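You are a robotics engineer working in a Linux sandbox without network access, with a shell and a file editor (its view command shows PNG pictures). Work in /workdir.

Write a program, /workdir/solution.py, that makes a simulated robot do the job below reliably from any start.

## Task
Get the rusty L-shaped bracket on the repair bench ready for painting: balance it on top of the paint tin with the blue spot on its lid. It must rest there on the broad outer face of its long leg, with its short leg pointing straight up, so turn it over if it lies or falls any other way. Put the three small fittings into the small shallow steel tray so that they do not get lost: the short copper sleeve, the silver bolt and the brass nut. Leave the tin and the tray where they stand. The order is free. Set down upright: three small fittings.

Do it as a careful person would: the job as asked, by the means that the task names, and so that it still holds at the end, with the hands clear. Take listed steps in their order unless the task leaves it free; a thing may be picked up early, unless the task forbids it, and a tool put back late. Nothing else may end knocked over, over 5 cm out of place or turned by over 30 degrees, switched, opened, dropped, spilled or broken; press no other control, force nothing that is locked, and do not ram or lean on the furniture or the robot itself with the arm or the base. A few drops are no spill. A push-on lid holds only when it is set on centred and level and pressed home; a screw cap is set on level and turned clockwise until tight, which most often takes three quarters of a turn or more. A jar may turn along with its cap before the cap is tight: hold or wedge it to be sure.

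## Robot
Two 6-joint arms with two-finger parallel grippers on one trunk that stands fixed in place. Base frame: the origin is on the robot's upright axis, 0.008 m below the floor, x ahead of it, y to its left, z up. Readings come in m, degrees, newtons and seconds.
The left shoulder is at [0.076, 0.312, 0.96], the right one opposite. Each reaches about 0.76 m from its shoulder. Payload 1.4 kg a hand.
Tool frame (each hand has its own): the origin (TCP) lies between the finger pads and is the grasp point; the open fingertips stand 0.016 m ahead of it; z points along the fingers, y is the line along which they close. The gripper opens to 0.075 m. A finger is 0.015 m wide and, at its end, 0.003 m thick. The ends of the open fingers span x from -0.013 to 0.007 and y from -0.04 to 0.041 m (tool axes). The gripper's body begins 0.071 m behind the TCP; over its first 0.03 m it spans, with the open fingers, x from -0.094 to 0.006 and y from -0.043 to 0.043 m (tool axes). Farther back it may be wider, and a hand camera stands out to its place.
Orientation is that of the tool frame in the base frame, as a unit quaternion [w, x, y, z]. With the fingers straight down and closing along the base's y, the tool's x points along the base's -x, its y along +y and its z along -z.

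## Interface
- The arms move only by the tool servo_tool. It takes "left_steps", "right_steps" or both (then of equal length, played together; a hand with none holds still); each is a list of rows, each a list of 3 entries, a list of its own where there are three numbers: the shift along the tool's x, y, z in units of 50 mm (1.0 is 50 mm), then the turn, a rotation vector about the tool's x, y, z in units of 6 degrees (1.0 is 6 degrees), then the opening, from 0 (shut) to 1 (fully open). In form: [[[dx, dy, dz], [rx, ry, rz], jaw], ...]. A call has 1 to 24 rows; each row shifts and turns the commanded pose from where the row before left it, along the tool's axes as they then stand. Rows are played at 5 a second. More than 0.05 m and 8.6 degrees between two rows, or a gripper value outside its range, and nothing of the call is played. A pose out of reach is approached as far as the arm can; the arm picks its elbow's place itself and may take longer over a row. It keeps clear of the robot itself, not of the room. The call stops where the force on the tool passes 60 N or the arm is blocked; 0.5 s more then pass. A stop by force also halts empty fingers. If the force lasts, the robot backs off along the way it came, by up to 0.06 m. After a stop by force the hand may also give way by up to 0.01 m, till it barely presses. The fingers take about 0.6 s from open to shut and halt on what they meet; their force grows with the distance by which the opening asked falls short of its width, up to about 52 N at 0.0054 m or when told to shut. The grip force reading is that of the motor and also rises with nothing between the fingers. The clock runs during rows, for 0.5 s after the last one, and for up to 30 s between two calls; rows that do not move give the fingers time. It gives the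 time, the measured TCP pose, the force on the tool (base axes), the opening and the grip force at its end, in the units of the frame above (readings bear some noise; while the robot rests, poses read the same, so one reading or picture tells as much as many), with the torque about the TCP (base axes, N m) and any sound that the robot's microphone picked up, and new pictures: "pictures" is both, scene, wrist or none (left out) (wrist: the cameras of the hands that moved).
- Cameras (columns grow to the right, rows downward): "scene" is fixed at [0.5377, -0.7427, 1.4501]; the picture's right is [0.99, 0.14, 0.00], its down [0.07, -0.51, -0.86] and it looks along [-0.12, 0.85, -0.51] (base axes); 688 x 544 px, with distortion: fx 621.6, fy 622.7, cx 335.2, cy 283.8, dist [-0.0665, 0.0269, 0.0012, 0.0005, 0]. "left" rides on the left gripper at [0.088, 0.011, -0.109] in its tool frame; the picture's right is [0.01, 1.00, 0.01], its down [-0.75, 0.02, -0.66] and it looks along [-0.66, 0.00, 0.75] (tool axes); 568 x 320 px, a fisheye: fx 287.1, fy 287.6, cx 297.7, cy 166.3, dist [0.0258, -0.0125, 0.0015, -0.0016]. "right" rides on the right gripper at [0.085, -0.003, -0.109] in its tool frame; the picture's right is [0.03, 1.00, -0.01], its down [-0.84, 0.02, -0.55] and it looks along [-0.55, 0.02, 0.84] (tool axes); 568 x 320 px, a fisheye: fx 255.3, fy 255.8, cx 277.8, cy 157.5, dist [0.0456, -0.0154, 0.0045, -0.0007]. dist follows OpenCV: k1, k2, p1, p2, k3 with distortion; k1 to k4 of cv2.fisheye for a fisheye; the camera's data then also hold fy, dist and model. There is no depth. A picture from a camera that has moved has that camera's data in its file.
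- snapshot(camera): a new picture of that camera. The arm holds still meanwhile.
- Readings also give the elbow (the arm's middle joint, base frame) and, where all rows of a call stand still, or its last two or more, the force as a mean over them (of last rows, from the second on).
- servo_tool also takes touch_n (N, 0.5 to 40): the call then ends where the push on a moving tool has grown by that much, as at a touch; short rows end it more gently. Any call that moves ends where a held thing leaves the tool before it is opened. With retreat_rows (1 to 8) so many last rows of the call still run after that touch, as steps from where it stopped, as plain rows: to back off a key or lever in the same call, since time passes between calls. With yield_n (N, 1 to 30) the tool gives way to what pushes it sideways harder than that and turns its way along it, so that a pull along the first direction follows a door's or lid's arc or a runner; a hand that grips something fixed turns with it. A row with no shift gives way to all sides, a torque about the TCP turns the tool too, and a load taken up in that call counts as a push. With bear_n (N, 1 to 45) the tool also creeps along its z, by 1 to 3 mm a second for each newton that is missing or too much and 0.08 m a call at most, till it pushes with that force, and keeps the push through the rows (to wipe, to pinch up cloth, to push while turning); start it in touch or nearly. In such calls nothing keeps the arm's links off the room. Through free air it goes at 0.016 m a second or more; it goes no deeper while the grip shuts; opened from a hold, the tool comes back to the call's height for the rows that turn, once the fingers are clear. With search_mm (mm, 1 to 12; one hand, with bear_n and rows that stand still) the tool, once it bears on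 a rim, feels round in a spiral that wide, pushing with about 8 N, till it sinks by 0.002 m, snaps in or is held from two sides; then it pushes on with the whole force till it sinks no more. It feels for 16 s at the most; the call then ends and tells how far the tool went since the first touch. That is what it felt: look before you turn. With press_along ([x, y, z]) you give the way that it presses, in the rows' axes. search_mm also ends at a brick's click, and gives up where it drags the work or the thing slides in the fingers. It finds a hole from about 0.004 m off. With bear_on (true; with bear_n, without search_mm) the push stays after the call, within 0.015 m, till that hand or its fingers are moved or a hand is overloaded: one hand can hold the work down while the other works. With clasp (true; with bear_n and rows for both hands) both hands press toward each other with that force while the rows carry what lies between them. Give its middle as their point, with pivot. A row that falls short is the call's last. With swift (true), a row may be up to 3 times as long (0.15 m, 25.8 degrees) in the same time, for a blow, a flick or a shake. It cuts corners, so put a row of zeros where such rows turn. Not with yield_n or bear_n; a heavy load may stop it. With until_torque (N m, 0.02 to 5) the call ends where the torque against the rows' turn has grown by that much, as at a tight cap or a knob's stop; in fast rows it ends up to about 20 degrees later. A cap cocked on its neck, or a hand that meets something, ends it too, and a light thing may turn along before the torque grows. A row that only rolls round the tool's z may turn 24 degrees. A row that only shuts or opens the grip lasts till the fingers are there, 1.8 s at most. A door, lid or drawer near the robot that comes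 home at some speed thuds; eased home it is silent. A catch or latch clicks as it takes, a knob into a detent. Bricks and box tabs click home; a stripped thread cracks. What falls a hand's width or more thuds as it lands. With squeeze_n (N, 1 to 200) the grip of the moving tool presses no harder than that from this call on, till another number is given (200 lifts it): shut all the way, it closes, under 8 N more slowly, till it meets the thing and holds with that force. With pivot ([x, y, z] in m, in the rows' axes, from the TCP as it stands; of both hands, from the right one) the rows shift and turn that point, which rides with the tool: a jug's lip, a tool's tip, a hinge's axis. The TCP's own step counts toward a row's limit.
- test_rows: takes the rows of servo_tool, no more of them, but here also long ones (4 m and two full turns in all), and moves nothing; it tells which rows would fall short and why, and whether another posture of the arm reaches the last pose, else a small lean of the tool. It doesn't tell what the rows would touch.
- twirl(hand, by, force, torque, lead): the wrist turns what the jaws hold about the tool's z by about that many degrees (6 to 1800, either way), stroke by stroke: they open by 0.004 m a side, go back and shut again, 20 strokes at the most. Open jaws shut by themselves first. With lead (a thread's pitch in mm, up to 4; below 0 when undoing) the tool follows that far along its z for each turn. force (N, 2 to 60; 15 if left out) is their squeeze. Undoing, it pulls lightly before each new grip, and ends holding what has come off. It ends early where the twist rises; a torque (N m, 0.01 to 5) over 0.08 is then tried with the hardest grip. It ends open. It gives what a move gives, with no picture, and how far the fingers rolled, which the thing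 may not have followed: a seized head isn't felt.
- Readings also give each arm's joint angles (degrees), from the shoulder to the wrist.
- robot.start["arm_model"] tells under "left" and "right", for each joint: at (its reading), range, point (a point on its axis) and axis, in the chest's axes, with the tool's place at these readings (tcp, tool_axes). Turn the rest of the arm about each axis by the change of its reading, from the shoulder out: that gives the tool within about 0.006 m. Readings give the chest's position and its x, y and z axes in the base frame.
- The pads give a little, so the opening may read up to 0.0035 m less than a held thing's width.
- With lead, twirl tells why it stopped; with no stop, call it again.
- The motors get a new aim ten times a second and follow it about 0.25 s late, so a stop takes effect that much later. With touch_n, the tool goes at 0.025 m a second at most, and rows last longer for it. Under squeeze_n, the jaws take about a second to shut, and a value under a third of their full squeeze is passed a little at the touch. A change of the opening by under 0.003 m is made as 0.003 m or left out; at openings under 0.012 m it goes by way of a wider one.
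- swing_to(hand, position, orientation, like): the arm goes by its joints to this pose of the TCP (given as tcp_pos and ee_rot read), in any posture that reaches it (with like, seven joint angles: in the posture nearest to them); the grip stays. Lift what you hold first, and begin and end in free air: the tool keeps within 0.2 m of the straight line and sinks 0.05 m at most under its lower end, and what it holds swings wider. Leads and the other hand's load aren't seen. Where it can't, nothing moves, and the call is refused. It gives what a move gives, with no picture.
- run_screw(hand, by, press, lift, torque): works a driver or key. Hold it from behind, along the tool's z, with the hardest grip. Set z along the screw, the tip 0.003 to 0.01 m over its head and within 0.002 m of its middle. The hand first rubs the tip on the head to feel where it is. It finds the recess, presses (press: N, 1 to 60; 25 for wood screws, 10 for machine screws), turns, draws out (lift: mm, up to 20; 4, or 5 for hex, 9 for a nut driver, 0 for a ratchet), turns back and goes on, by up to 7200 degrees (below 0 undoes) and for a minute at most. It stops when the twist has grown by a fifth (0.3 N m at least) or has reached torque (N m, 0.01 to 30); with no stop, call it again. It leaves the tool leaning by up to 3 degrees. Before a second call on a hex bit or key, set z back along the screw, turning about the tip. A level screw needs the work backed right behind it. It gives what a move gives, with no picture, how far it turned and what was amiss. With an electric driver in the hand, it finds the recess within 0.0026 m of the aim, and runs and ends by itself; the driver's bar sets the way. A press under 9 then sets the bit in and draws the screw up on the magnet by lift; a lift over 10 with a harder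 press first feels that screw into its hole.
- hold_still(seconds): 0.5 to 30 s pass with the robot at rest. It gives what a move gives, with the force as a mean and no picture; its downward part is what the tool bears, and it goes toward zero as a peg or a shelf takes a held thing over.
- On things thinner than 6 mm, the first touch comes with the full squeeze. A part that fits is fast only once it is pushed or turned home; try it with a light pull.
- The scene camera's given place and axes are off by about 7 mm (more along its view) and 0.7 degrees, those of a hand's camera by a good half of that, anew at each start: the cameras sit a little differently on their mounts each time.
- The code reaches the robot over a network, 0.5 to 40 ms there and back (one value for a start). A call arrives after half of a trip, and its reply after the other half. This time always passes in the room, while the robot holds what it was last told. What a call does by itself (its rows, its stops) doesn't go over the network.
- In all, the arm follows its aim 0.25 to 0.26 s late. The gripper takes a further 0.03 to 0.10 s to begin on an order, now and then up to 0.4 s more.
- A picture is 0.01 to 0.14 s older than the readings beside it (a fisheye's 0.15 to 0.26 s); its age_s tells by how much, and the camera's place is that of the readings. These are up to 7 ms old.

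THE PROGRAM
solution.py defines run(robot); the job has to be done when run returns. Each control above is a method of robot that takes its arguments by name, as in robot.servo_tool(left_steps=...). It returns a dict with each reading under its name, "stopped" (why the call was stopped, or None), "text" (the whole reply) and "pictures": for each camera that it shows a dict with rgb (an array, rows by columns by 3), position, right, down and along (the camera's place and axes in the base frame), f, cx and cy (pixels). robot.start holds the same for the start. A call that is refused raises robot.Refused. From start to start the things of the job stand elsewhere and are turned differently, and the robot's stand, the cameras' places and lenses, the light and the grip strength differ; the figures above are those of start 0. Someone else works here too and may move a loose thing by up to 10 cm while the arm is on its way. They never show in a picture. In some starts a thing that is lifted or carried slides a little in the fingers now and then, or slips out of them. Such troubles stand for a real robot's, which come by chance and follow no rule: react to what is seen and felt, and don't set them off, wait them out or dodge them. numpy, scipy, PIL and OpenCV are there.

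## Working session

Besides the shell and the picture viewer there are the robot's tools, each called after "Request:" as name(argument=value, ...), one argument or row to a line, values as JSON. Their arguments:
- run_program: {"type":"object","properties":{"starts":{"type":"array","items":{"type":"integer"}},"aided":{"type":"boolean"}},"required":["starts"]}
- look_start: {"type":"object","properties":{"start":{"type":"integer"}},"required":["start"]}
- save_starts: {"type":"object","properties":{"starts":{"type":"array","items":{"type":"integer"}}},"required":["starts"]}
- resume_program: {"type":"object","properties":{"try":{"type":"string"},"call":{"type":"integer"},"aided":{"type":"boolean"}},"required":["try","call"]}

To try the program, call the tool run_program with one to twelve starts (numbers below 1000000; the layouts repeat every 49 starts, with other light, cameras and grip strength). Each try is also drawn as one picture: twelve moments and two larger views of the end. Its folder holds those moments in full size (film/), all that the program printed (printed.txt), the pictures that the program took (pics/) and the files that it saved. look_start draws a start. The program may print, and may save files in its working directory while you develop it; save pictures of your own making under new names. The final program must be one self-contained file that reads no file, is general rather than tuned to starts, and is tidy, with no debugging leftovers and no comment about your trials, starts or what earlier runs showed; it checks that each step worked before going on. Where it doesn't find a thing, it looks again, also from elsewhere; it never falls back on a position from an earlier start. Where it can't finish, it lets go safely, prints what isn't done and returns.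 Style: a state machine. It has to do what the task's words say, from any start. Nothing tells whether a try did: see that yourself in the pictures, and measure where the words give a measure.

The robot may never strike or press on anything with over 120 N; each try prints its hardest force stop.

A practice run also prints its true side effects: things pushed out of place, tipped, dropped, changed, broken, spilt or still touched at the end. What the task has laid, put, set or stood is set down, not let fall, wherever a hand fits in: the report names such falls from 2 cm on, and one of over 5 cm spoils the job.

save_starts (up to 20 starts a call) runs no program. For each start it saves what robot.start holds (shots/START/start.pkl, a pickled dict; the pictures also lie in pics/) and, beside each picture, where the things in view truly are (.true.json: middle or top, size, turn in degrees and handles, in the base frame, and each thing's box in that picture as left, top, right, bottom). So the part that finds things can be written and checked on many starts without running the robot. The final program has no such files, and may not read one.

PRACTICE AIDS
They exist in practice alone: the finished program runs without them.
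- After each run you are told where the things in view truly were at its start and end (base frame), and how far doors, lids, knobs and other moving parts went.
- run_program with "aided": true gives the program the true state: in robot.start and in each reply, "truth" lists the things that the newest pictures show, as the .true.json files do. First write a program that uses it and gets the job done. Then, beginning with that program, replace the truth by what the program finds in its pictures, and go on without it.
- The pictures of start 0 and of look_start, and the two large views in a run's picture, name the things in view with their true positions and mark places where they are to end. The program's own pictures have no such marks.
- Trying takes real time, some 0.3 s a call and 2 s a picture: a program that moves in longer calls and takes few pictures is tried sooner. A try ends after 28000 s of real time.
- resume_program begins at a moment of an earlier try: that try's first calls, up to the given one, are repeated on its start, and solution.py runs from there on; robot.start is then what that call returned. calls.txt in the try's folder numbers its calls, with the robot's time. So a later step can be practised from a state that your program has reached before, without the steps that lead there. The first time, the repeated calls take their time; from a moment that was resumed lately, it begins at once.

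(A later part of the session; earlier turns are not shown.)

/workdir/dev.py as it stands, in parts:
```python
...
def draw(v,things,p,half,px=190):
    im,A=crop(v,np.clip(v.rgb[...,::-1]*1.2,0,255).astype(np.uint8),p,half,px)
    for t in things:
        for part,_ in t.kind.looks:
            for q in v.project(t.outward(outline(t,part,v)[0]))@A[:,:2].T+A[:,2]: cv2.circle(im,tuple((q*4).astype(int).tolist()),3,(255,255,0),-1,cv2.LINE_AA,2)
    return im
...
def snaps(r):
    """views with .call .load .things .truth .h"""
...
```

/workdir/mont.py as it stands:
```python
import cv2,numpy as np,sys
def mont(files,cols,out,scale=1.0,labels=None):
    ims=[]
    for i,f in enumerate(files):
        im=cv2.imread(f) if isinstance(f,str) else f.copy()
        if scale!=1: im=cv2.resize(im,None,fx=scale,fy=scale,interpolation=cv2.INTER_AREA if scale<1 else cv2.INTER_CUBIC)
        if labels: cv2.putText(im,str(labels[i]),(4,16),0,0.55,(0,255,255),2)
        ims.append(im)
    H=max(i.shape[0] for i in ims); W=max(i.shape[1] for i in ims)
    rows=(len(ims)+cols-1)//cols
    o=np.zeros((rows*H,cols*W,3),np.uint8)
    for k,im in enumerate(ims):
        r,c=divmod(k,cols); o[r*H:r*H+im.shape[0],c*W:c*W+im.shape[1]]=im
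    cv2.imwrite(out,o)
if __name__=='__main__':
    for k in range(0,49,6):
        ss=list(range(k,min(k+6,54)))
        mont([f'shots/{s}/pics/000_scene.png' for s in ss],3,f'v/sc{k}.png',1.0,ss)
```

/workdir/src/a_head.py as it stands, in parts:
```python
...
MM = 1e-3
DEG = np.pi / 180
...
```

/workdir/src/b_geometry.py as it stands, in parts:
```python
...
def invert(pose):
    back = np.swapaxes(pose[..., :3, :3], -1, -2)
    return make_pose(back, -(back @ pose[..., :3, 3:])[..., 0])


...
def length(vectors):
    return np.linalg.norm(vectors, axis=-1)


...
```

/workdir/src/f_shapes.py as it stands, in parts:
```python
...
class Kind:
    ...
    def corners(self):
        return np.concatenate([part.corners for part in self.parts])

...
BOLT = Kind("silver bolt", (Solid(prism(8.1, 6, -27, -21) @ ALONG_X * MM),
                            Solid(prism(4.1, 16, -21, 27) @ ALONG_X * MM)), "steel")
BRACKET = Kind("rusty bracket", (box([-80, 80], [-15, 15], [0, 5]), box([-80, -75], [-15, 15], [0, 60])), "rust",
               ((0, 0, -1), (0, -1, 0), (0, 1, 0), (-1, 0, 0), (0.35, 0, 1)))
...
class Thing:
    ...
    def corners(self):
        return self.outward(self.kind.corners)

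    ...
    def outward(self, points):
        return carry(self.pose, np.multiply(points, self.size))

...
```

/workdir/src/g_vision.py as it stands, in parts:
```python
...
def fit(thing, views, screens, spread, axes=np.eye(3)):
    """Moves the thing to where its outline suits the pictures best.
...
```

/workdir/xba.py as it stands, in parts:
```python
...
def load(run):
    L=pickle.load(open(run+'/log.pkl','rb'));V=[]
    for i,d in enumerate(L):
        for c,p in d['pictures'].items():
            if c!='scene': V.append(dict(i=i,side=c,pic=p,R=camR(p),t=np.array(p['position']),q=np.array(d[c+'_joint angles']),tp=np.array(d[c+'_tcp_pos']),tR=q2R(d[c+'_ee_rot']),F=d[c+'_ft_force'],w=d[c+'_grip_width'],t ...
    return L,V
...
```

```bash
cd /workdir && cat src/k_plan.py
```

```text
# ---------------------------------------------------------------------------------------- planning

STAND_OFF = 45 * MM


@dataclass
class Visit:
    """How the hand comes to a thing, or leaves it."""

    tool: np.ndarray    # the hand's pose at the thing
    back: np.ndarray    # the direction in which it draws back
    opening: float

    @property
    def outside(self):
        return shifted(self.tool, STAND_OFF * self.back)


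@dataclass
class Transfer:
    """One pick and place."""

    arm: Arm
    thing: Thing
    width: float
    take: Visit
    put: Visit
    placed: Thing       # the thing as it is to stand
    support: Thing      # what it is to stand on
    cost: float = 0.0
    dragged: bool = False


def pinches(thing, dragging):
    """Where the fingers may meet a thing, in its own frame: rows of centre, closing direction, width and cost."""
    def rows(part, centres, directions, misfit=0.0):
        centres, directions = np.array(centres, float), np.array(directions, float)
        table = np.c_[directions, np.ptp(part.corners @ directions.T, axis=0), misfit + np.zeros(len(directions))]
        return [np.r_[centre[:3] * MM, sign * row[:3], row[3], row[4] + centre[3]]
                for centre in centres for row in table for sign in (1, -1)]

    kind = thing.kind
    slants = np.arange(-48, 49, 6) * DEG if dragging and thing.rest == 0 else np.zeros(1)
    if kind is BRACKET:
        long_leg, short_leg = kind.parts
        found = (rows(short_leg, [(-77.5, y, z, abs(y) / 10 + abs(z - 36) / 25) for y in (-7, 0, 7) for z in (20, 32, 42, 52)], [(1, 0, 0)])
                 + rows(short_leg, [(-74, 0, z, abs(z - 32) / 20) for z in (20, 32, 42, 50)], [(0, 1, 0)], 5.0)
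                 + rows(long_leg, [(-20, 0, 2.5, 1)], [(0, 0, 1)]))
        if dragging or thing.rest > 2:
            found += rows(long_leg, [(x, 0, 2.5, 1 + abs(x + 20) / 20) for x in (-45, -20, 20, 60)], [(0, 1, 0)])
        return np.array(found)
    if kind is BOLT:
        head, shank = kind.parts
        slants = slants if dragging else np.array([-16, -8, 0, 8, 16]) * DEG
        across = turn(X, slants)[..., Y]
        found = (rows(shank, [(x, 0, 0, abs(x + 5) / 15) for x in (-11, -5, 4, 13, 21)], across, 2 * np.abs(slants))
                 + rows(Solid(kind.corners), [(0, 0, 0, 1.5)], [kind.rests[0][X, :3]]))
        for skew in np.array([0, -18, 18, -36, 36] if dragging else []) * DEG:
            found += rows(head, [(-24, 0, 0, 0.5), (-26, 0, 0, 1)], across @ turn(Z, skew), 4 * abs(skew))
        return np.array(found)
    around, slant = grid(np.arange(0, 180, 7.5) * DEG, slants).T
    directions = (turn(Z, around) @ turn(Y, slant))[..., X]
    if kind is NUT:
        return np.array(rows(kind.parts[0], [(0, 0, 0, 0)], directions, (np.abs(around % (60 * DEG) / DEG - 30) / 14) ** 2))
    return np.array(rows(kind.parts[0], [(0, 0, z, abs(z - 1) / 8) for z in (-5, 0, 5, 9, 13)], directions))


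def holds(thing, dragging=False):
    """All the ways of holding a thing as it rests: the tool's poses, the widths and the costs."""
    table = pinches(thing, dragging)
    slant = np.abs(table[:, 3:6] @ thing.pose[Z, :3])
    table = table[slant < (0.8 if dragging else max(slant.min() + 0.1, 0.3))]
    which, lean = grid(np.arange(len(table)), np.r_[-78:-44:2, -44:72:4] * DEG).T
    table = table[which.astype(int)]
    closing = table[:, 3:6] @ thing.pose[:3, :3].T
    sideways = unit(np.cross(UP, closing))
    rotation = np.stack([sideways, closing, np.cross(sideways, closing)], -1) @ turn(Y, lean)
    tools = make_pose(rotation, thing.outward(table[:, :3]) - rotation @ [0.5 * MM, 0, 10 * MM])
    widths = table[:, 6] * thing.size
    tools[:, Z, 3] += np.maximum(thing.foot + 0.8 * MM - fingertip_height(tools, widths), 0)
    return tools, widths, table[:, 7] + 4 * np.abs(closing[:, Z])


def awkwardness(arm, joints):
    """The cost of postures; infinite where they are out of reach."""
    margin = arm.margin(joints)
    lean = np.pi - joints[..., 1:4].sum(-1)
    cost = (0.6 * (lean - 20 * DEG) ** 2 + 0.5 * joints[..., 4] ** 2 + 0.12 * joints[..., 5] ** 2
            + 0.8 * ramp(margin, 12 * DEG, 0) + 2 * ramp(joints[..., 2], 60 * DEG, 20 * DEG) ** 2)
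    return np.where(margin > 0, cost, np.inf)


def tightness(gaps):
    return np.where(gaps > 1 * MM, 4 * ramp(gaps, 14 * MM, 0) ** 2 + 6 * ramp(gaps, 6 * MM, 0) ** 2, np.inf)


def standing(thing, frame, places, rest=0, step=10):
    """The thing's poses at the given places of a frame, turned every way."""
    resting = make_pose(thing.kind.rests[rest][:3, :3], thing.kind.rests[rest][:3, 3] * thing.size)
    ways = make_pose(turn(Z, np.arange(0, 360, step) * DEG)) @ resting
    if thing.kind in (NUT, SLEEVE) and thing.rest != rest:
        ways = np.r_[ways, ways @ make_pose(turn(X, np.pi))]
    return (frame @ make_pose(position=places)[:, None] @ ways).reshape(-1, 4, 4)


class Planner:
    """Chooses the arm, the grip and the place for moving a thing."""

    NO_ROOM = 80.0

    def __init__(self, world):
        self.world = world

    def supposing(self, thing):
        """A planner for the world as it would be with this thing in it."""
        world = copy.copy(self.world)
        world.things = {**world.things, thing.kind: thing}
        return Planner(world)

    def shortlist(self, costs, count):
        """The cheapest choices, followed by others at random."""
        order = np.argsort(costs)
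        return np.r_[order[:count // 2], self.world.random.permutation(order[count // 2:])[:count // 2]]

    def hand_costs(self, arm, tools, widths, others, extra, most):
        """Adds the costs of the hand's poses to the extra ones. Only so many poses are tried; the rest are ruled out."""
        joints = arm.linkage.inverse(tools)
        camera = (tools @ arm.hand.mount[:, 3])[:, Z] - self.world.height
        costs = extra + awkwardness(arm, joints) + ramp(camera, 28 * MM, 10 * MM)
        tried = np.flatnonzero(np.isfinite(costs) & (camera > 10 * MM))
        tried = tried[self.shortlist(costs[tried], most)]
        around, below = self.world.gaps(arm, joints[tried], widths[tried] + 10 * MM, things=others)
        clear = below + 5 * MM * np.abs(tools[tried, Z, Y]) > 0
        totals = np.full(len(tools), np.inf)
        totals[tried[clear]] = (costs[tried] + tightness(around))[clear]
        return totals

    def grips(self, arm, thing, dragging=False):
        """The holds that this arm can take."""
        tools, widths, costs = holds(thing, dragging)
        costs = self.hand_costs(arm, tools, widths, self.world.apart_from(thing.kind), costs, 900)
        usable = np.flatnonzero(np.isfinite(costs))
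        own, _ = self.world.gaps(arm, arm.linkage.inverse(tools[usable]), widths[usable] + 10 * MM, things=[thing])
        usable = usable[own > 0.5 * MM]
        return tools[usable], widths[usable], costs[usable]

    def visit(self, arm, thing, tool, width, lifted=True):
        """The roomiest straight way for the hand to and from a thing, and for the thing in the hand."""
        others = self.world.apart_from(thing.kind)
        upward = unit(UP - tool[Z, Y] * tool[:3, Y])
        best, best_room = None, 0.0
        for share in (0.25, 0.0, 0.6, 1.0):
            back = unit((1 - share) * upward - share * tool[:3, Z])
            shifts = np.linspace(0, STAND_OFF, 10)[:, None] * back
            joints = arm.linkage.inverse(shifted(tool, shifts))
            if arm.margin(joints).min() < 0:
                continue
            passing = self.room(thing, shifted(thing.pose, shifts * lifted))
            loaded = passing[1:].min() + max(2 * MM - passing[0], 0)
            for spare in np.array([26, 16, 10]) * MM:
                opening = min(width + spare, FULL_OPENING)
                empty = self.world.gaps(arm, joints, opening, things=others + [thing])[0].min()
                room = min(empty, 8 * MM) * min(loaded, 8 * MM)
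                if empty > 0.5 * MM and room > 1.15 * best_room:
                    best, best_room = Visit(tool, back, opening), room
        return best

    def transfers(self, thing, goals, goal_costs, support, given=None):
        """Yields ways of taking the thing to different goals, cheap ones first.

        Where grips are given for each arm, they count as taken already."""
        grips = given or {arm: self.grips(arm, thing) for arm in self.world.arms}
        choices = []
        for arm, (tools, widths, costs) in grips.items():
            grip, goal = grid(self.shortlist(costs, 80), self.shortlist(goal_costs, 1200)).astype(int).T
            puts = goals[goal] @ (invert(thing.pose) @ tools)[grip]
            totals = self.hand_costs(arm, puts, widths[grip], self.world.apart_from(thing.kind), costs[grip] + goal_costs[goal], 1500)
            choices += [(totals[k], arm, grip[k], goals[goal[k]], puts[k]) for k in np.flatnonzero(np.isfinite(totals))]
        takes, offered, failures = {}, [], 0
        for cost, arm, grip, goal, put_tool in sorted(choices, key=lambda choice: choice[0]):
            if any(length((goal - other)[:3, 3]) < thing.kind.radius / 2 + 4 * MM for other in offered):
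                continue
            tool, width = grips[arm][0][grip], grips[arm][1][grip]
            if (arm, grip) not in takes:
                takes[arm, grip] = Visit(tool, UP, width) if given else self.visit(arm, thing, tool, width)
            if takes[arm, grip] and failures < 60:
                placed = replace(thing, pose=goal)
                put = self.visit(arm, placed, put_tool, width)
                failures += put is None
                if put:
                    offered.append(goal)
                    yield Transfer(arm, thing, width, takes[arm, grip], put, placed, support, cost)

    def room(self, thing, poses):
        """The thing's distance from all the others, at each pose."""
        skin = carry(poses, thing.kind.skin * thing.size)
        return np.min([other.gap(skin, 0.0, 80 * MM) for other in self.world.apart_from(thing.kind)], 0)

    def goals(self, thing):
        """The poses in which the job wants the thing, their costs, and what it then stands on."""
        if thing.kind is BRACKET:
            tin = self.world.things[TIN]
            poses = standing(thing, tin.pose, np.array([[0, 0, TIN_LID * tin.size]]), step=5)
            which, drawn_in = grid(np.arange(len(poses)), np.array([0, 8, 16, 22]) * MM).T
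            poses = poses[which.astype(int)] @ make_pose(position=np.outer(BRACKET_BALANCE + drawn_in, [-thing.size, 0, 0]))
            return poses, tightness(self.room(thing, shifted(poses, 14 * MM * UP))) + (drawn_in / (9 * MM)) ** 2, tin
        tray = self.world.things[TRAY]
        places = grid(np.linspace(-36, 36, 15), np.linspace(-19, 19, 9), [0]) * MM * tray.size + TRAY_FLOOR * UP
        poses = standing(thing, tray.pose, places, step=15)
        room = self.room(thing, poses)
        poses, room = poses[room > MM], room[room > MM]
        return poses, tightness(room) + self.crowding(thing, poses, carry(tray.pose, places[::2] + 5 * MM * UP)), tray

    def crowding(self, thing, poses, spots):
        """For each pose, the cost of the room that it leaves at the best spots for the fittings that follow."""
        count = len(self.to_follow(thing))
        free = np.min([other.gap(spots[:, None], 0.0) for other in self.world.apart_from(thing.kind)], 0)
        free = np.minimum(free, Solid(thing.kind.corners).distance(carry(invert(poses), spots))) - 12 * MM
        if count > 1:
            free = np.minimum(free, np.minimum(free[:, None], length(spots[:, None] - spots) - 24 * MM).max(2))
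        return 3 * count * tightness(free.max(1, initial=1.1 * MM))

    def to_follow(self, thing):
        """The fittings that will have to share the tray with this thing."""
        return [kind for kind in FITTINGS if thing.kind in FITTINGS and kind is not thing.kind and not self.world.in_tray(kind)]

    def later_costs(self, placed):
        """What it would cost to set down the remaining fittings, however they may then be held."""
        if not self.to_follow(placed):
            return 0.0
        later, kind = self.supposing(placed), self.to_follow(placed)[0]
        thing = Thing(kind, kind.rests[0])
        grips = dict.fromkeys(self.world.arms, holds(thing))
        transfer = next(later.transfers(thing, *later.goals(thing), grips), None)
        return transfer.cost + later.later_costs(transfer.placed) if transfer else self.NO_ROOM

    def to_goal(self, thing, given=None):
        return self.transfers(thing, *self.goals(thing), given)

    def best_to_goal(self, thing, given=None):
        choices = itertools.islice(self.to_goal(thing, given), 6 if self.to_follow(thing) else 1)
        return min(choices, key=lambda transfer: transfer.cost + 2 * self.later_costs(transfer.placed), default=None)

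    def make_room(self, thing):
        """Shifts a fitting within the tray if it leaves no room for this one."""
        inside = [other for other in self.world.apart_from(thing.kind) if thing.kind in self.to_follow(other) and self.world.in_tray(other.kind)]
        if not inside or self.later_costs(inside[0]) < self.NO_ROOM:
            return None
        shifts = filter(None, map(self.best_to_goal, inside))
        return next((transfer for transfer in shifts if self.later_costs(transfer.placed) < self.NO_ROOM), None)

    def spot_costs(self, thing, poses, shoulder, radius):
        """The costs of leaving the thing on the bench: it should lie free, and within the radius of the shoulder."""
        room = self.room(thing, poses)
        from_edge = self.world.things[MACHINES].inward(carry(poses, thing.kind.corners))[..., X].min(1) - BENCH_TOP.low[X]
        costs = (25 * np.maximum(length((poses[:, :3, 3] - shoulder)[:, :2]) - radius, 0) + 4 * ramp(room, 80 * MM, 0)
                 + 2 * ramp(from_edge, 0.1, 0) + 2 * length(poses[:, :3, 3] - thing.position))
        return np.where((room > 8 * MM) & (from_edge > 20 * MM), costs, np.inf)

    def to_bench(self, thing, rests, shoulder, given=None):
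        bench = self.world.things[MACHINES]
        places = grid(np.arange(-0.29, -0.06, 0.04), np.arange(-0.62, 0.4, 0.04), [0])
        places = places[length(bench.outward(places) - thing.position) < 0.5]
        poses = np.concatenate([standing(thing, bench.pose, places, rest, step=20) for rest in rests])
        costs = self.spot_costs(thing, poses, shoulder, 0.47)
        return self.transfers(thing, poses[np.isfinite(costs)], costs[np.isfinite(costs)], bench, given)

    def goal_shoulder(self, thing):
        target = self.world.things[TIN if thing.kind is BRACKET else TRAY].position
        return min((arm.linkage.base for arm in self.world.arms), key=lambda base: length(base - target))

    def righting(self, thing):
        """Sets a thing that has fallen over upright on the bench, or at least one step nearer to that."""
        for rests in [[0], [1, 2], [3]][:(0, 1, 1, 2, 3)[thing.rest]]:
            transfer = next(self.to_bench(thing, rests, self.goal_shoulder(thing)), None)
            if transfer:
                return transfer
        return None

    def relay(self, thing):
        """Moves the thing to a spot from which it can go on with another grip or the other arm."""
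        for transfer in itertools.islice(self.to_bench(thing, [thing.rest], self.goal_shoulder(thing)), 8):
            later = self.supposing(transfer.placed)
            if next(later.to_goal(transfer.placed), None) or later.righting(transfer.placed):
                return transfer
        return None

    def drag(self, thing):
        """Slides a thing along the bench that is hemmed in, or too far off for level jaws: slanted ones reach farther."""
        others = self.world.apart_from(thing.kind)
        choices = [(cost, arm, tool, width) for arm in self.world.arms
                   for tool, width, cost in zip(*self.grips(arm, thing, dragging=True))]
        for k in self.shortlist([choice[0] for choice in choices], 30):
            cost, arm, tool, width = choices[k]
            take = self.visit(arm, thing, tool, width, lifted=False)
            angle, distance = grid(np.arange(-90, 91, 15) * DEG, np.arange(0.03, 0.15, 0.02)).T
            shifts = turn(Z, angle) @ unit((arm.linkage.base - thing.position) * [1, 1, 0]) * distance[:, None]
            costs = self.spot_costs(thing, shifted(thing.pose, shifts), arm.linkage.base, 0.62)
            for shift in shifts[np.argsort(costs)[:np.isfinite(costs).sum()]] if take else ():
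                path = np.linspace(0, 1, 16)[:, None] * shift
                joints = arm.linkage.inverse(shifted(tool, path))
                gaps = np.minimum(self.room(thing, shifted(thing.pose, path)), self.world.gaps(arm, joints, width, things=others)[0])
                if arm.margin(joints).min() > 0 and gaps.min() >= min(gaps[0], 4 * MM):
                    placed = replace(thing, pose=shifted(thing.pose, shift))
                    put = self.visit(arm, placed, shifted(tool, shift), width, lifted=False)
                    if put:
                        return Transfer(arm, thing, width, take, put, placed, self.world.things[MACHINES], cost, dragged=True)
        return None

    def next_transfer(self, things):
        """What to do next: bring a thing to its goal, or else prepare for that."""
        direct = [transfer for thing in things for transfer in itertools.islice(self.to_goal(thing), 1)]
        if direct:
            return self.best_to_goal(direct[0].thing) or direct[0]
        steps = (step(thing) for step in (self.righting, self.make_room, self.relay, self.drag) for thing in things)
        return next(filter(None, steps), None)
```

```bash
cd /workdir && cat src/l_job.py devtail.py build.py ed.py
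```

```text
# ----------------------------------------------------------------------------------- state machine

class State(enum.Enum):
    SURVEY = enum.auto()
    FIND = enum.auto()
    INSPECT = enum.auto()
    CHOOSE = enum.auto()
    APPROACH = enum.auto()
    GRIP = enum.auto()
    DRAG = enum.auto()
    LIFT = enum.auto()
    CARRY = enum.auto()
    REPLAN = enum.auto()
    SET_DOWN = enum.auto()
    RELEASE = enum.auto()
    RECOVER = enum.auto()
    CHECK = enum.auto()
    FINISH = enum.auto()
    DONE = enum.auto()


class Job:
    """Each state has a method of the same name, which does one step, checks it and returns the next state."""

    MOST_SETBACKS = 8
    MOST_TRIES = 6
    MOST_REPLANS = 4

    def __init__(self, robot):
        self.robot = robot
        self.world = World(robot)
        self.things = self.world.things
        self.finder = Finder(self.world)
        self.planner = Planner(self.world)
        self.plan = None        # the transfer under way
        self.visit = None       # set while the hand is down among the things
        self.trouble = None
        self.checked = False
        self.tries = Counter()
        self.setbacks = self.replans = 0

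    def run(self):
        state = State.SURVEY
        while state is not State.DONE:
            note(state.name)
            try:
                state = getattr(self, state.name.lower())()
            except (Trouble, self.robot.Refused) as trouble:
                print(f"{state.name}: {trouble}")
                note("TROUBLE", trouble)
                self.trouble = trouble
                self.setbacks += 1
                state = State.RECOVER

    def survey(self):
        world = self.world
        for arm in world.arms:
            raised = shifted(arm.pose, max(1.02 - arm.pose[Z, 3], 0) * UP)
            arm.follow([*arm.linkage.inverse(np.linspace(arm.pose, raised, 4)), world.home(arm)])
            arm.anchor_aim()
        for azimuths in ([-35, 0, 30], [-70, 60, 85]):
            world.sweep(azimuths)
            if self.finder.locate_bench(tolerance=30):
                break
        else:
            return State.FINISH
        self.finder.look_for(TIN)
        self.finder.locate_bench(tolerance=6)
        for kind in LOOSE:
            self.finder.find(kind)
        self.finder.find_cards()
        return State.INSPECT

    def find(self):
        kind = self.finder.missing[0]
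        self.finder.look_for(kind)
        self.finder.find(kind)
        return State.INSPECT

    def inspect(self):
        if self.finder.missing:
            return State.FIND
        for kind in LOOSE:
            if kind in self.finder.unsure:
                self.finder.inspect(kind)
                return State.INSPECT
        return State.CHOOSE

    def is_done(self, kind):
        if kind is not BRACKET:
            return self.world.in_tray(kind) and self.things[kind].rest == 0
        if BRACKET not in self.things or TIN not in self.things:
            return False
        bracket, tin = self.things[BRACKET], self.things[TIN]
        off_centre = length(bracket.outward([[BRACKET_BALANCE, 0, 0]]) - tin.outward([TIN_LID * UP]))[0]
        return bracket.rest == 0 and off_centre < 30 * MM

    def undone(self):
        return [kind for kind in (*FITTINGS, BRACKET) if not self.is_done(kind)]

    def choose(self):
        waiting = [self.things[kind] for kind in self.undone()
                   if kind in self.things and GOAL[kind] in self.things and self.tries[kind] < self.MOST_TRIES]
        self.plan = self.planner.next_transfer(waiting)
        if self.plan is None:
            return State.FINISH if self.checked else State.CHECK
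        note("plan", self.plan.thing.kind.name, self.plan.thing.rest, "drag" if self.plan.dragged else self.plan.support.kind.name, self.plan.arm.side, round(self.plan.cost, 1), "w", round(self.plan.width / MM), [((self.plan.arm.linkage.inverse(v.tool) / DEG).round(), round(v.opening / MM), round(v.tool[Z, Y], 2)) for v in (self.plan.take, self.plan.put)])
        self.tries[self.plan.thing.kind] += 1
        self.checked = False
        self.replans = 0
        return State.APPROACH

    def look_from(self, visit):
        """Brings the hand in front of a place, and checks in a picture that nothing there has moved."""
        arm = self.plan.arm
        self.world.travel(arm, arm.linkage.inverse(visit.outside))
        arm.settle(visit.outside)
        view = self.world.photograph(arm)
        if arm.load is not None:
            self.check_load(view)
        moved = self.finder.review(view, visit.tool[:3, 3])
        if moved:
            raise Trouble(f"the {moved[0].name} is not where it was")

    def approach(self):
        plan = self.plan
        self.world.park(self.world.other(plan.arm))
        plan.arm.set_jaws(plan.take.opening)
        self.look_from(plan.take)
        thing = self.things[plan.thing.kind]
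        plan.take.tool, plan.thing = shifted(plan.take.tool, thing.position - plan.thing.position), thing
        return State.GRIP

    def grip(self):
        plan, arm, take, kind = self.plan, self.plan.arm, self.plan.take, self.plan.thing.kind
        self.visit = take
        self.finder.doubt(kind)
        slant = abs(take.tool[Z, Y])
        short = arm.feel_towards(shifted(take.tool, slant * (take.opening - plan.width) / 2 * UP), -take.back)
        if slant > 0.1 and short < 5 * MM:
            arm.set_jaws(plan.width + 5 * MM)
            short = arm.feel_towards(take.tool, -UP, beyond=2 * MM) - 2 * MM
        note("arrived", round(short / MM, 1), (take.tool - arm.pose)[:3, 3] / MM, rotation_vector((invert(take.tool) @ arm.pose)[:3, :3]) / DEG)
        if short > 5 * MM:
            raise Trouble(f"the hand was held up on its way to the {kind.name}")
        arm.set_jaws(0, squeeze_n=200 if kind is BRACKET else 35)
        note("shut", arm.opening, round(plan.width, 4), arm.reply[arm.side + "_grasp_force"])
        if not self.fingers_hold():
            raise Trouble(f"the fingers did not meet the {kind.name} as they should")
        miss = (invert(take.tool) @ arm.pose)[:3, 3] * [1, 0, 1]
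        arm.load = replace(plan.thing, pose=shifted(invert(take.tool) @ plan.thing.pose, -miss))
        del self.things[kind]
        self.finder.unsure.discard(kind)
        return State.DRAG if plan.dragged else State.LIFT

    def fingers_hold(self):
        opening, width = self.plan.arm.opening, self.plan.width
        return max(0 if self.plan.dragged else 0.9 * width - 4 * MM, MM) < opening < 1.1 * width + 3 * MM

    def check_load(self, view):
        arm = self.plan.arm
        if not self.fingers_hold():
            raise Slipped(f"the {arm.load.kind.name} is not in the fingers")
        arm.load = self.finder.in_hand(arm, view)

    def drag(self):
        plan, arm = self.plan, self.plan.arm
        plan.put.tool = shifted(plan.take.tool, (plan.put.tool - plan.take.tool)[:3, 3] * [1, 1, 0])
        self.visit = plan.put
        arm.glide(plan.take.tool, plan.put.tool, pace=0.15)
        arm.feel_towards(plan.put.tool, -UP, beyond=2 * MM)
        arm.relax()
        return State.RELEASE

    def lift(self):
        self.draw_back()
        self.check_load(self.world.photograph(self.plan.arm))
        return State.CARRY

    def draw_back(self):
        visit, self.visit = self.visit, None
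        if visit is not None:
            self.plan.arm.glide(shifted(visit.tool, (self.plan.arm.pose - visit.tool)[:3, 3]), visit.outside)

    def carry(self):
        plan = self.plan
        self.look_from(plan.put)
        support = self.things[plan.support.kind]
        plan.placed = replace(plan.placed, pose=shifted(plan.placed.pose, support.position - plan.support.position))
        plan.support = support
        arriving = replace(plan.placed, pose=plan.put.tool @ plan.arm.load.pose)
        if length(arriving.corners - plan.placed.corners).max() > 6 * MM and self.replans < self.MOST_REPLANS:
            return State.REPLAN
        plan.put.tool = shifted(plan.put.tool, plan.placed.position - arriving.position)
        return State.SET_DOWN

    def replan(self):
        """Finds a new place for the thing as it now lies in the fingers: its goal, else the bench, else where it was."""
        plan, arm = self.plan, self.plan.arm
        held = replace(arm.load, pose=arm.pose @ arm.load.pose)
        grip = {arm: (arm.pose[None], np.array([plan.width]), np.zeros(1))}
        self.replans += 1
        new = None
        if not self.finder.unsure:
            new = self.planner.best_to_goal(held, grip) if self.replans < self.MOST_REPLANS - 1 else None
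            for rest in range(len(held.kind.rests)):
                new = new or next(self.planner.to_bench(held, [rest], arm.linkage.base, grip), None)
        if new is None:
            plan.put, plan.placed, plan.support = copy.copy(plan.take), plan.thing, self.things[MACHINES]
        else:
            plan.put, plan.placed, plan.support = new.put, new.placed, new.support
        note("replan", new is not None, plan.support.kind.name, plan.placed.rest)
        return State.CARRY

    def set_down(self):
        arm, put = self.plan.arm, self.plan.put
        self.visit = put
        short = arm.feel_towards(shifted(put.tool, 6 * MM * UP), -put.back) + 6 * MM
        if short < 7 * MM:
            short = arm.feel_towards(put.tool, -UP, beyond=10 * MM)
        note("down", round(short / MM, 1), (put.tool - arm.pose)[:3, 3] / MM, arm.reply[arm.side + "_ft_force"])
        if short > (15 if arm.load.kind is BRACKET else 7) * MM and self.replans < self.MOST_REPLANS:
            raise Trouble(f"the {arm.load.kind.name} met something on its way down")
        arm.relax()
        return State.RELEASE

    def release(self):
        plan, arm = self.plan, self.plan.arm
        arm.load, self.things[plan.placed.kind] = None, plan.placed
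        self.finder.doubt(plan.placed.kind)
        self.open_and_draw_back()
        self.finder.inspect(plan.placed.kind)
        self.finder.review(self.world.views[-1], plan.placed.position)
        return State.INSPECT

    def open_and_draw_back(self):
        if self.visit is not None:
            self.plan.arm.set_jaws(self.visit.opening)
            self.draw_back()

    def recover(self):
        """Backs the hand away. With a thing in it, a new place is sought; without, things are looked at again."""
        if self.setbacks > self.MOST_SETBACKS or MACHINES not in self.things:
            return State.FINISH
        if self.plan is not None and self.plan.arm.load is not None:
            arm = self.plan.arm
            if self.fingers_hold() and not isinstance(self.trouble, Slipped):
                self.draw_back()
                return State.REPLAN
            self.finder.lose(replace(arm.load, pose=arm.pose @ arm.load.pose))
            arm.load = None
        self.open_and_draw_back()
        return State.INSPECT

    def check(self):
        """A last look at the tray and at the tin."""
        self.checked = True
        for kind in (TIN, TRAY):
            for view in self.finder.look_at(self.things[kind], 1) if kind in self.things else ():
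                self.finder.review(view, self.things[kind].position)
        return State.INSPECT

    def let_go(self):
        """Lowers what is still held till it rests on something, and opens the hand."""
        arm = self.plan and self.plan.arm
        if arm and arm.load is not None:
            foot = replace(arm.load, pose=arm.pose @ arm.load.pose).foot
            with suppress(Trouble):
                arm.feel_towards(shifted(arm.pose, (self.world.height - foot) * UP), -UP, beyond=5 * MM)
            arm.relax()
            arm.load, self.visit = None, Visit(arm.pose, UP, self.plan.width + 16 * MM)
        self.open_and_draw_back()

    def finish(self):
        """Takes the hands clear and tells what is not done."""
        for step in [self.let_go] + [partial(self.world.park, arm) for arm in self.world.arms]:
            with suppress(Trouble, self.robot.Refused):
                step()
        for kind in self.undone():
            print(f"Not done: the {kind.name} does not rest upright {'on' if kind is BRACKET else 'in'} the {GOAL[kind].name}.")
        if not self.undone():
            print("Done: the bracket rests on the tin and the fittings are in the tray.")
        return State.DONE


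def run(robot):
    Job(robot).run()


# ---- development recorder
import pickle as _pk, time as _tm, traceback as _tb
class _Rec:
    def __init__(s, r): s._r = r; s.start = r.start; s.Refused = r.Refused; s.log = [("start", {}, dict(r.start))]
    def __getattr__(s, n):
        def f(**k):
            o = getattr(s._r, n)(**k); s.log.append((n, k, dict(o))); return o
        return f
_run = run
_NOTES = []
def note(*a): _NOTES.append(f"[{len(_REC.log) - 1}] " + " ".join(str(x) for x in a))
_SNAP = []; _ph = World.photograph
def _p2(s, arm):
    v = _ph(s, arm)
    if v.tints is not None:
        w = copy.copy(v); w.hand = copy.copy(v.hand); w.hand.errors = v.hand.errors.copy(); w.tints = v.tints.astype(np.float16)
        d = dict(w.__dict__); h = dict(w.hand.__dict__); h["nominal"] = h["nominal"].base; h["lens"] = h["lens"].__dict__; d["hand"] = h
        _SNAP.append(dict(call=len(_REC.log) - 1, view=d, load=arm.load and (arm.load.kind.name, arm.load.pose, arm.load.size), things={k.name: (t.pose, t.size) for k, t in s.things.items()}, h=s.height, truth={t["name"]: t for t in arm.reply.get("truth", []) if "centre" in t}))
    return v
World.photograph = _p2
def run(robot):
    global _REC
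    np.set_printoptions(suppress=True, precision=3, linewidth=200, legacy="1.25")
    _REC = _Rec(robot); t = _tm.process_time()
    try: _run(_REC)
    except Exception: print(_tb.format_exc()[-700:])
    finally:
        note("cpu", round(_tm.process_time() - t))
        _pk.dump(_SNAP, open("snap.pkl", "wb")); _pk.dump(_REC.log, open("log.pkl", "wb")); open("notes.txt", "w").write("\n".join(_NOTES) + "\n")
import glob,sys,re
parts=[open(f).read() for f in sorted(glob.glob('src/[a-z]_*.py'))]
mode=sys.argv[1] if len(sys.argv)>1 else 'dev'
if mode.endswith('.py'): parts.append(open(mode).read())
t='\n\n'.join(parts)
if mode=='final': t=re.sub(r'(?m)^ *note\(.*\n','',t)
else: t+=open('devtail.py').read()
open('solution.py','w').write(t);print(t.count('\n'),'lines')
import glob
def rep(a,b,n=1):
    hits=[f for f in glob.glob('/workdir/src/[a-z]_*.py') if a in open(f).read()]
    assert len(hits)==1,(a[:60],hits)
    t=open(hits[0]).read();assert n==0 or t.count(a)==n,(a[:60],t.count(a));open(hits[0],'w').write(t.replace(a,b))
def cut(a,b,new):
    hits=[f for f in glob.glob('/workdir/src/[a-z]_*.py') if a in open(f).read()]
    assert len(hits)==1,(a[:60],hits)
    t=open(hits[0]).read();assert t.count(a)==1,a;i=t.index(a);j=t.index(b,i+1) if b else len(t);open(hits[0],'w').write(t[:i]+new+t[j:])
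```

```bash
cd /workdir && cat dev.py show.py t15.py snap.py && ls runs | tail -20 && ls runs/015_start2
```

```text
import os;os.environ['OMP_NUM_THREADS']='1';os.environ['OPENBLAS_NUM_THREADS']='1'
import glob,pickle,sys,time,json
for _f in sorted(glob.glob('/workdir/src/[a-z]_*.py')): exec(compile(open(_f).read(),_f,'exec'))
from mont import mont
np.set_printoptions(suppress=True,precision=3,linewidth=170)
def truth(s):
    T={}
    for c in ['left','right','scene']:
        for x in json.load(open(f'/workdir/shots/{s%49}/pics/000_{c}.true.json'))['things']:
            if 'centre' in x: T[x['name']]=x
    return T
def note(*a): print(*a)
def loadlog(r): return pickle.load(open(glob.glob(f'/workdir/runs/{r}/log.pkl')[-1],'rb'))
def pics(r,sel=None,cols=4,scale=.85,out='v/a.png'):
    ims=[];lb=[];k=0
    for i,(n,a,d) in enumerate(loadlog(r)):
        for c,p in d['pictures'].items():
            if i:
                if sel is None or k in sel: ims.append(p['rgb'][::-1,::-1,::-1] if c!='scene' else p['rgb'][...,::-1]);lb.append(f'{k}:{i}{c[0]}')
                k+=1
    mont(ims,cols,out,scale,lb)
class End(BaseException): pass
class Replay:
    class Refused(Exception): pass
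    def __init__(s,r,stop=None): s.all=loadlog(r);s.start=s.all[0][2];s.i=0;s.stop=stop or len(s.all)-1
    @property
    def log(s): return s.all[:s.i+1]
    def __getattr__(s,n):
        def f(**k):
            if s.i>=s.stop: raise End()
            s.i+=1;return s.all[s.i][2]
        return f
def truths(L):
    T={}
    for _,_,r in L:
        for t in r.get('truth',[]):
            if 'centre' in t: T.setdefault(t['name'],t)
    return T
def calib(r,n=99,inc=False):
    L=loadlog(r)
    if isinstance(L[0],dict): L=[(0,0,d) for d in L if d['tag'] in('v','start')]
    H=[HandModel(s,L[0][2]) for s in('left','right')];C=Calibration(H)
    V=[(h,d,i) for i,(_,_,d) in enumerate(L) if i for h in H if h.side in d['pictures']][:n]
    for h in H: h.find_fingertips([d['pictures'][h.side]['rgb'] for g,d,_ in V if g is h][:9])
    first=10 if any(g is H[1] for g,_,_ in V[:10]) else len(V)
    for k,(h,d,i) in enumerate(V):
        v=View(h,d);v.call=i;v.truth={t['name']:t for t in d.get('truth',[]) if 'centre' in t};C.add(v)
        if k==first-1: C.adjust(30);C.find_height();C.adjust(6)
        elif k>=first: C.adjust()
    C.adjust(3)
    return C,{**truth(int(r.split('start')[1])),**truths(L)}
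def blob(C,p,ch,r=.05):
    O=[]
    for v in C.views:
        m=(paints(v.rgb)[...,ch]>.5).astype(np.uint8);n,lab,st,mid=cv2.connectedComponentsWithStats(m);op=v.hand.open_view(.075);op[[0,-1]]=0;op[:,[0,-1]]=0
        for k in range(1,n):
            if st[k,4]<12: continue
            d=unit(v.rays(np.argwhere(lab==k)[:,::-1]).mean(0))
            if length(np.cross(d,p-v.eye))<r and op[lab==k].all(): O.append((v.eye,d))
    if len(O)<2: return None
    E,D=map(np.array,zip(*O));P=np.eye(3)-D[:,:,None]*D[:,None];x=np.array(p)
    for s in (.03,.02,.01,.005,.003,.002,.001,.001):
        e=length(np.cross(D,x-E));w=1/(1+(e/s)**2)**2;x=np.linalg.solve((P*w[:,None,None]).sum(0),np.einsum('n,nij,nj->i',w,P,E))
    return x if (e<.002).sum()>=3 else None
NAMES={BOLT:'large bolt',NUT:'large brass nut',SLEEVE:'large coupling',TRAY:'drip tray',BRACKET:'rusty bracket',TIN:'bedroom paint tin',CARDS:'card stand'}
def cached(r):
    f=f'/workdir/v/c_{r}.pkl'
    if not os.path.exists(f):
        C,T=calib(r);M=locate_machines(C.views[:18],C.height)
        pickle.dump((C.views,C.height,M.pose,T),open(f,'wb'))
    V,h,Mp,T=pickle.load(open(f,'rb'));M=Thing(MACHINES,Mp)
    a,b=(np.array(T[k]['centre']) for k in('paint shaker start button','wire wheel'))
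    G=Mp@invert(make_pose(turn(Z,np.arctan2(*(b-a)[1::-1])-np.arctan2(-.685,-.104)),a-[0,0,.05]))
    th={k:Thing(k,G@make_pose(turn(Z,T[n]['yaw']*DEG),T[n]['centre'][:2]+[a[2]-.05])@k.rests[0]) for k,n in NAMES.items()}
    return V,h,M,th,T
SETS=['010_start0']+[f'011_start{s}' for s in(1,3,6,8,14,19,27,40)]
def crop(v,img,p,half,px=110):
    c=v.project(p);s=px/(2*half*270/length(p-v.eye));A=np.array([[-s,0,px/2+s*c[0]],[0,-s,px/2+s*c[1]]])
    return cv2.warpAffine(img,A,(px,px),flags=cv2.INTER_CUBIC),A
def bestviews(V,t,n):
    P=t.outward(t.kind.corners);return sorted([v for v in V if sample(v.hand.open_view(v.opening),v.project(P)).mean()>.9],key=lambda v:length(v.eye-t.position))[:n]
def draw(v,things,p,half,px=190):
    im,A=crop(v,np.clip(v.rgb[...,::-1]*1.2,0,255).astype(np.uint8),p,half,px)
    for t in things:
        for part,_ in t.kind.looks:
            for q in v.project(t.outward(outline(t,part,v)[0]))@A[:,:2].T+A[:,2]: cv2.circle(im,tuple((q*4).astype(int).tolist()),3,(255,255,0),-1,cv2.LINE_AA,2)
    return im
def yaw(t): return np.arctan2(t.pose[1,0],t.pose[0,0])/DEG
def dyaw(a,b):
    r=a.kind.repeat/DEG;return 0 if r==0 else (yaw(a)-yaw(b)+r/2)%r-r/2
def labelled(r):
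    """views with per-view true things (mapped to the calibration's gauge)"""
    V,h,M,th,T=cached(r);g=M.outward(grid(np.arange(-.33,0,.015),np.arange(-.66,.6,.015),[0]))
    G=th[TIN].pose@invert(make_pose(turn(Z,T[NAMES[TIN]]['yaw']*DEG),T[NAMES[TIN]]['centre']));z0=T[NAMES[TIN]]['foot_top_z'][0];cur=dict(T)
    for v in V:
        v.compare_with_wood(g);cur.update(v.truth);v.things={}
        for k,n in NAMES.items():
            t=cur[n];P=G@make_pose(turn(Z,(t['yaw']+30*(k is NUT))*DEG)@k.rests[0][:3,:3],t['centre'])
            size=t['size'][0]/np.ptp(k.corners[:,0]) if k is not CARDS else 1
            P[2,3]=h+(t['foot_top_z'][0] if k in (TRAY,BRACKET,CARDS) else t['centre'][2])-z0
            v.things[k]=Thing(k,P,size,seen=n in v.truth,score=t['tilt'])
    return V,M
def replay(r,stop,quiet=True):
    """re-runs the Job on a logged run up to call `stop` (code must be unchanged in its calls)"""
    global note
    old=note
    if quiet: note=lambda *a: None
    J=Job(Replay(r,stop))
    try: J.run()
    except End: pass
    note=old
    return J
KINDS={k.name:k for k in (*LOOSE,CARDS,MACHINES,UNSEEN)}
def _obj(c,d): o=object.__new__(c);o.__dict__.update(d);return o
def snaps(r):
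    """views with .call .load .things .truth .h"""
    out=[];cur={}
    for s in pickle.load(open(f'/workdir/runs/{r}/snap.pkl','rb')):
        v=s['view']
            h=v['hand'];v=_obj(View,v);v.hand=_obj(HandModel,{**h,'nominal':Linkage(h['nominal']),'lens':_obj(Lens,h['lens'])})
        v.tints=v.tints.astype(np.float32);v.call=s['call'];v.h=s['h'];cur={**cur,**s['truth']};v.truth=cur;v.shown=set(s['truth'])
        v.things={KINDS[n]:Thing(KINDS[n],*p) for n,p in s['things'].items()}
        v.load=s['load'] and Thing(KINDS[s['load'][0]],v.tool@s['load'][1],s['load'][2]);out.append(v)
    return out
#!/usr/bin/env python
"""compact digest of runs: show.py 014 [verbose-level]"""
import sys,glob,re
lv=int(sys.argv[2]) if len(sys.argv)>2 else 0
for f in sorted(glob.glob(f'/workdir/runs/{sys.argv[1]}*/notes.txt')):
    print('==',f.split('/')[-2])
    out=[]
    for l in open(f):
        l=l.strip();w=l.split(' ',1)[1] if ' ' in l else l
        if re.fullmatch('[A-Z_]+',w): continue
        k=w.split()[0]
        if lv<2 and k=='confirm': continue
        if lv<1 and k in('inspect','find','in','arrived','shut'): continue
        l=re.sub(r'array\(|\)|\(|copper |brass |silver |rusty |paint |steel ','',l);l=re.sub(r'\s+',' ',l).replace('[ ','[').replace(' ]',']').replace(' ,',',').replace('.,',',').replace('.]',']').replace(', ',',')
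        l=re.sub(r'(?<![\d.])([1-9]\d*\.\d)\d+',r'\1',l)
        out.append(l[:170])
    print('\n'.join(out))
"""true in-hand displacement"""
from dev import *
def true_thing(v,k,size=None):
    t=v.truth[NAMES[k]];refs=[r for r in (TIN,TRAY) if r in v.things and NAMES[r] in v.truth]
    off=np.mean([v.things[r].position[:2]-v.truth[NAMES[r]]['centre'][:2] for r in refs],0);dz=v.h-v.truth[NAMES[TIN]]['foot_top_z'][0]
    return np.array(t['centre'])+np.r_[off,dz],t
if __name__=='__main__':
  for r in sys.argv[1:]:
    for f in sorted(glob.glob(f'runs/{r}*/snap.pkl')):
        V=snaps(f.split('/')[1]);o=[];L=None
        for v in V:
            if not v.load: L=None;continue
            k=v.load.kind
            if L is None: L=invert(v.tool)@v.load.pose;o.append('| '+k.name.split()[1][:3])
            if NAMES[k] not in v.shown: continue
            e=replace(v.load,pose=v.tool@L);p,t=true_thing(v,k);c=e.outward([(k.corners.min(0)+k.corners.max(0))/2])[0]
            o.append(f"{v.call}:"+','.join('%.0f'%x for x in (p-c)@v.tool[:3,:3]/MM)+f"t{t['tilt']}")
        print(f.split('/')[1],' '.join(o))
"""snap.py RUN...: replays runs (same code!) and stores states at every picture + plan"""
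from dev import *
import dev,copy
def one(r):
    S=[];ph=World.photograph;JJ=[]
    init=Job.__init__
    def i2(s,rb): init(s,rb);JJ.append(s)
    def p2(s,arm):
        v=ph(s,arm);J=JJ[0]
        if v.tints is not None:
            w=copy.copy(v);w.hand=copy.copy(v.hand);w.hand.errors=v.hand.errors.copy();w.tints=v.tints.astype(np.float16)
            S.append(dict(call=J.robot.i,view=w,load=arm.load and (arm.load.kind.name,arm.load.pose,arm.load.size),things={k.name:(t.pose,t.size) for k,t in s.things.items()},h=s.height,truth={t['name']:t for t in arm.reply.get('truth',[]) if 'centre' in t}))
        return v
    World.photograph=p2;Job.__init__=i2
    replay(r,None);World.photograph=ph;Job.__init__=init
    pickle.dump(S,open(f'runs/{r}/snap.pkl','wb'));return r
if __name__=='__main__':
    import multiprocessing as mp
    for o in mp.Pool(2).imap(one,sys.argv[1:]): pass
011_start19
011_start27
011_start3
011_start40
011_start6
011_start8
012_start0
012_start1
013_start0
013_start1
014_start1
014_start2
014_start3
014_start4
015_start2
015_start3
015_start5
015_start6
015_start7
015_start9
calls.txt
film
film.png
log.pkl
notes.txt
pics
printed.txt
snap.pkl
solution.py
```

```bash
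cd /workdir && cat > t16.py <<'E'
"""in-hand fits on snaps"""
from dev import *
ims=[];lb=[]
for f in sorted(glob.glob(f'runs/{sys.argv[1]}*/snap.pkl')):
    V=snaps(f.split('/')[1]);L=None
    for v in V:
        if not v.load: L=None;continue
        k=v.load.kind
        if L is None: L=invert(v.tool)@v.load.pose;n=0
        n+=1
        if sys.argv[2] not in k.name or n>2: continue
        e=replace(v.load,pose=v.tool@L,size=1.0 if k in(BOLT,BRACKET) else v.load.size)
        spread=np.array([4*MM,MM,4*MM,DEG,12*DEG,DEG,0])
        a,b=(fit(e,[v],[],s*spread,v.tool[:3,:3]) for s in(.15,1.2))
        ims.append(draw(v,[a],e.outward([(k.corners.min(0)+k.corners.max(0))/2])[0],k.radius*1.1+.012,200));lb.append(f"{f.split('/')[1][9:]}:{v.call} {a.score:.2f} {b.score:.2f} s{a.seen:.1f} {length(b.corners-e.corners).max()/MM:.0f}")
mont(ims,8,'v/a.png',1,lb)
E
python t16.py 015 bolt
```

```text
(no output)
```

View /workdir/v/a.png

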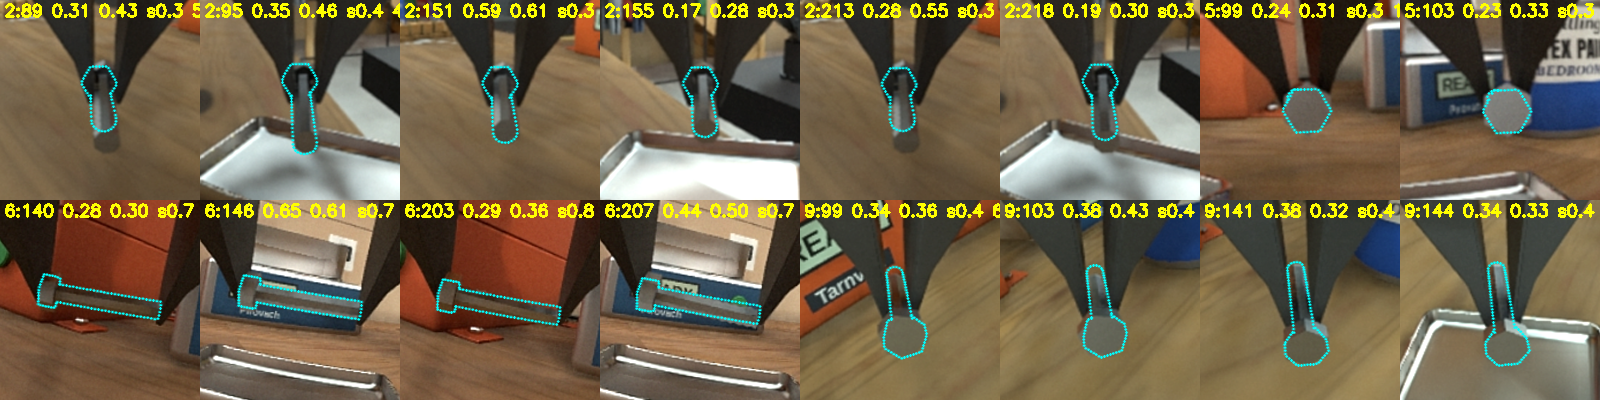

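```bash
cd /workdir && sed -i 's/,200));lb/,260));lb/; s/mont(ims,8/mont(ims,6/' t16.py && python t16.py 015 bracket
```

```text
(no output)
```

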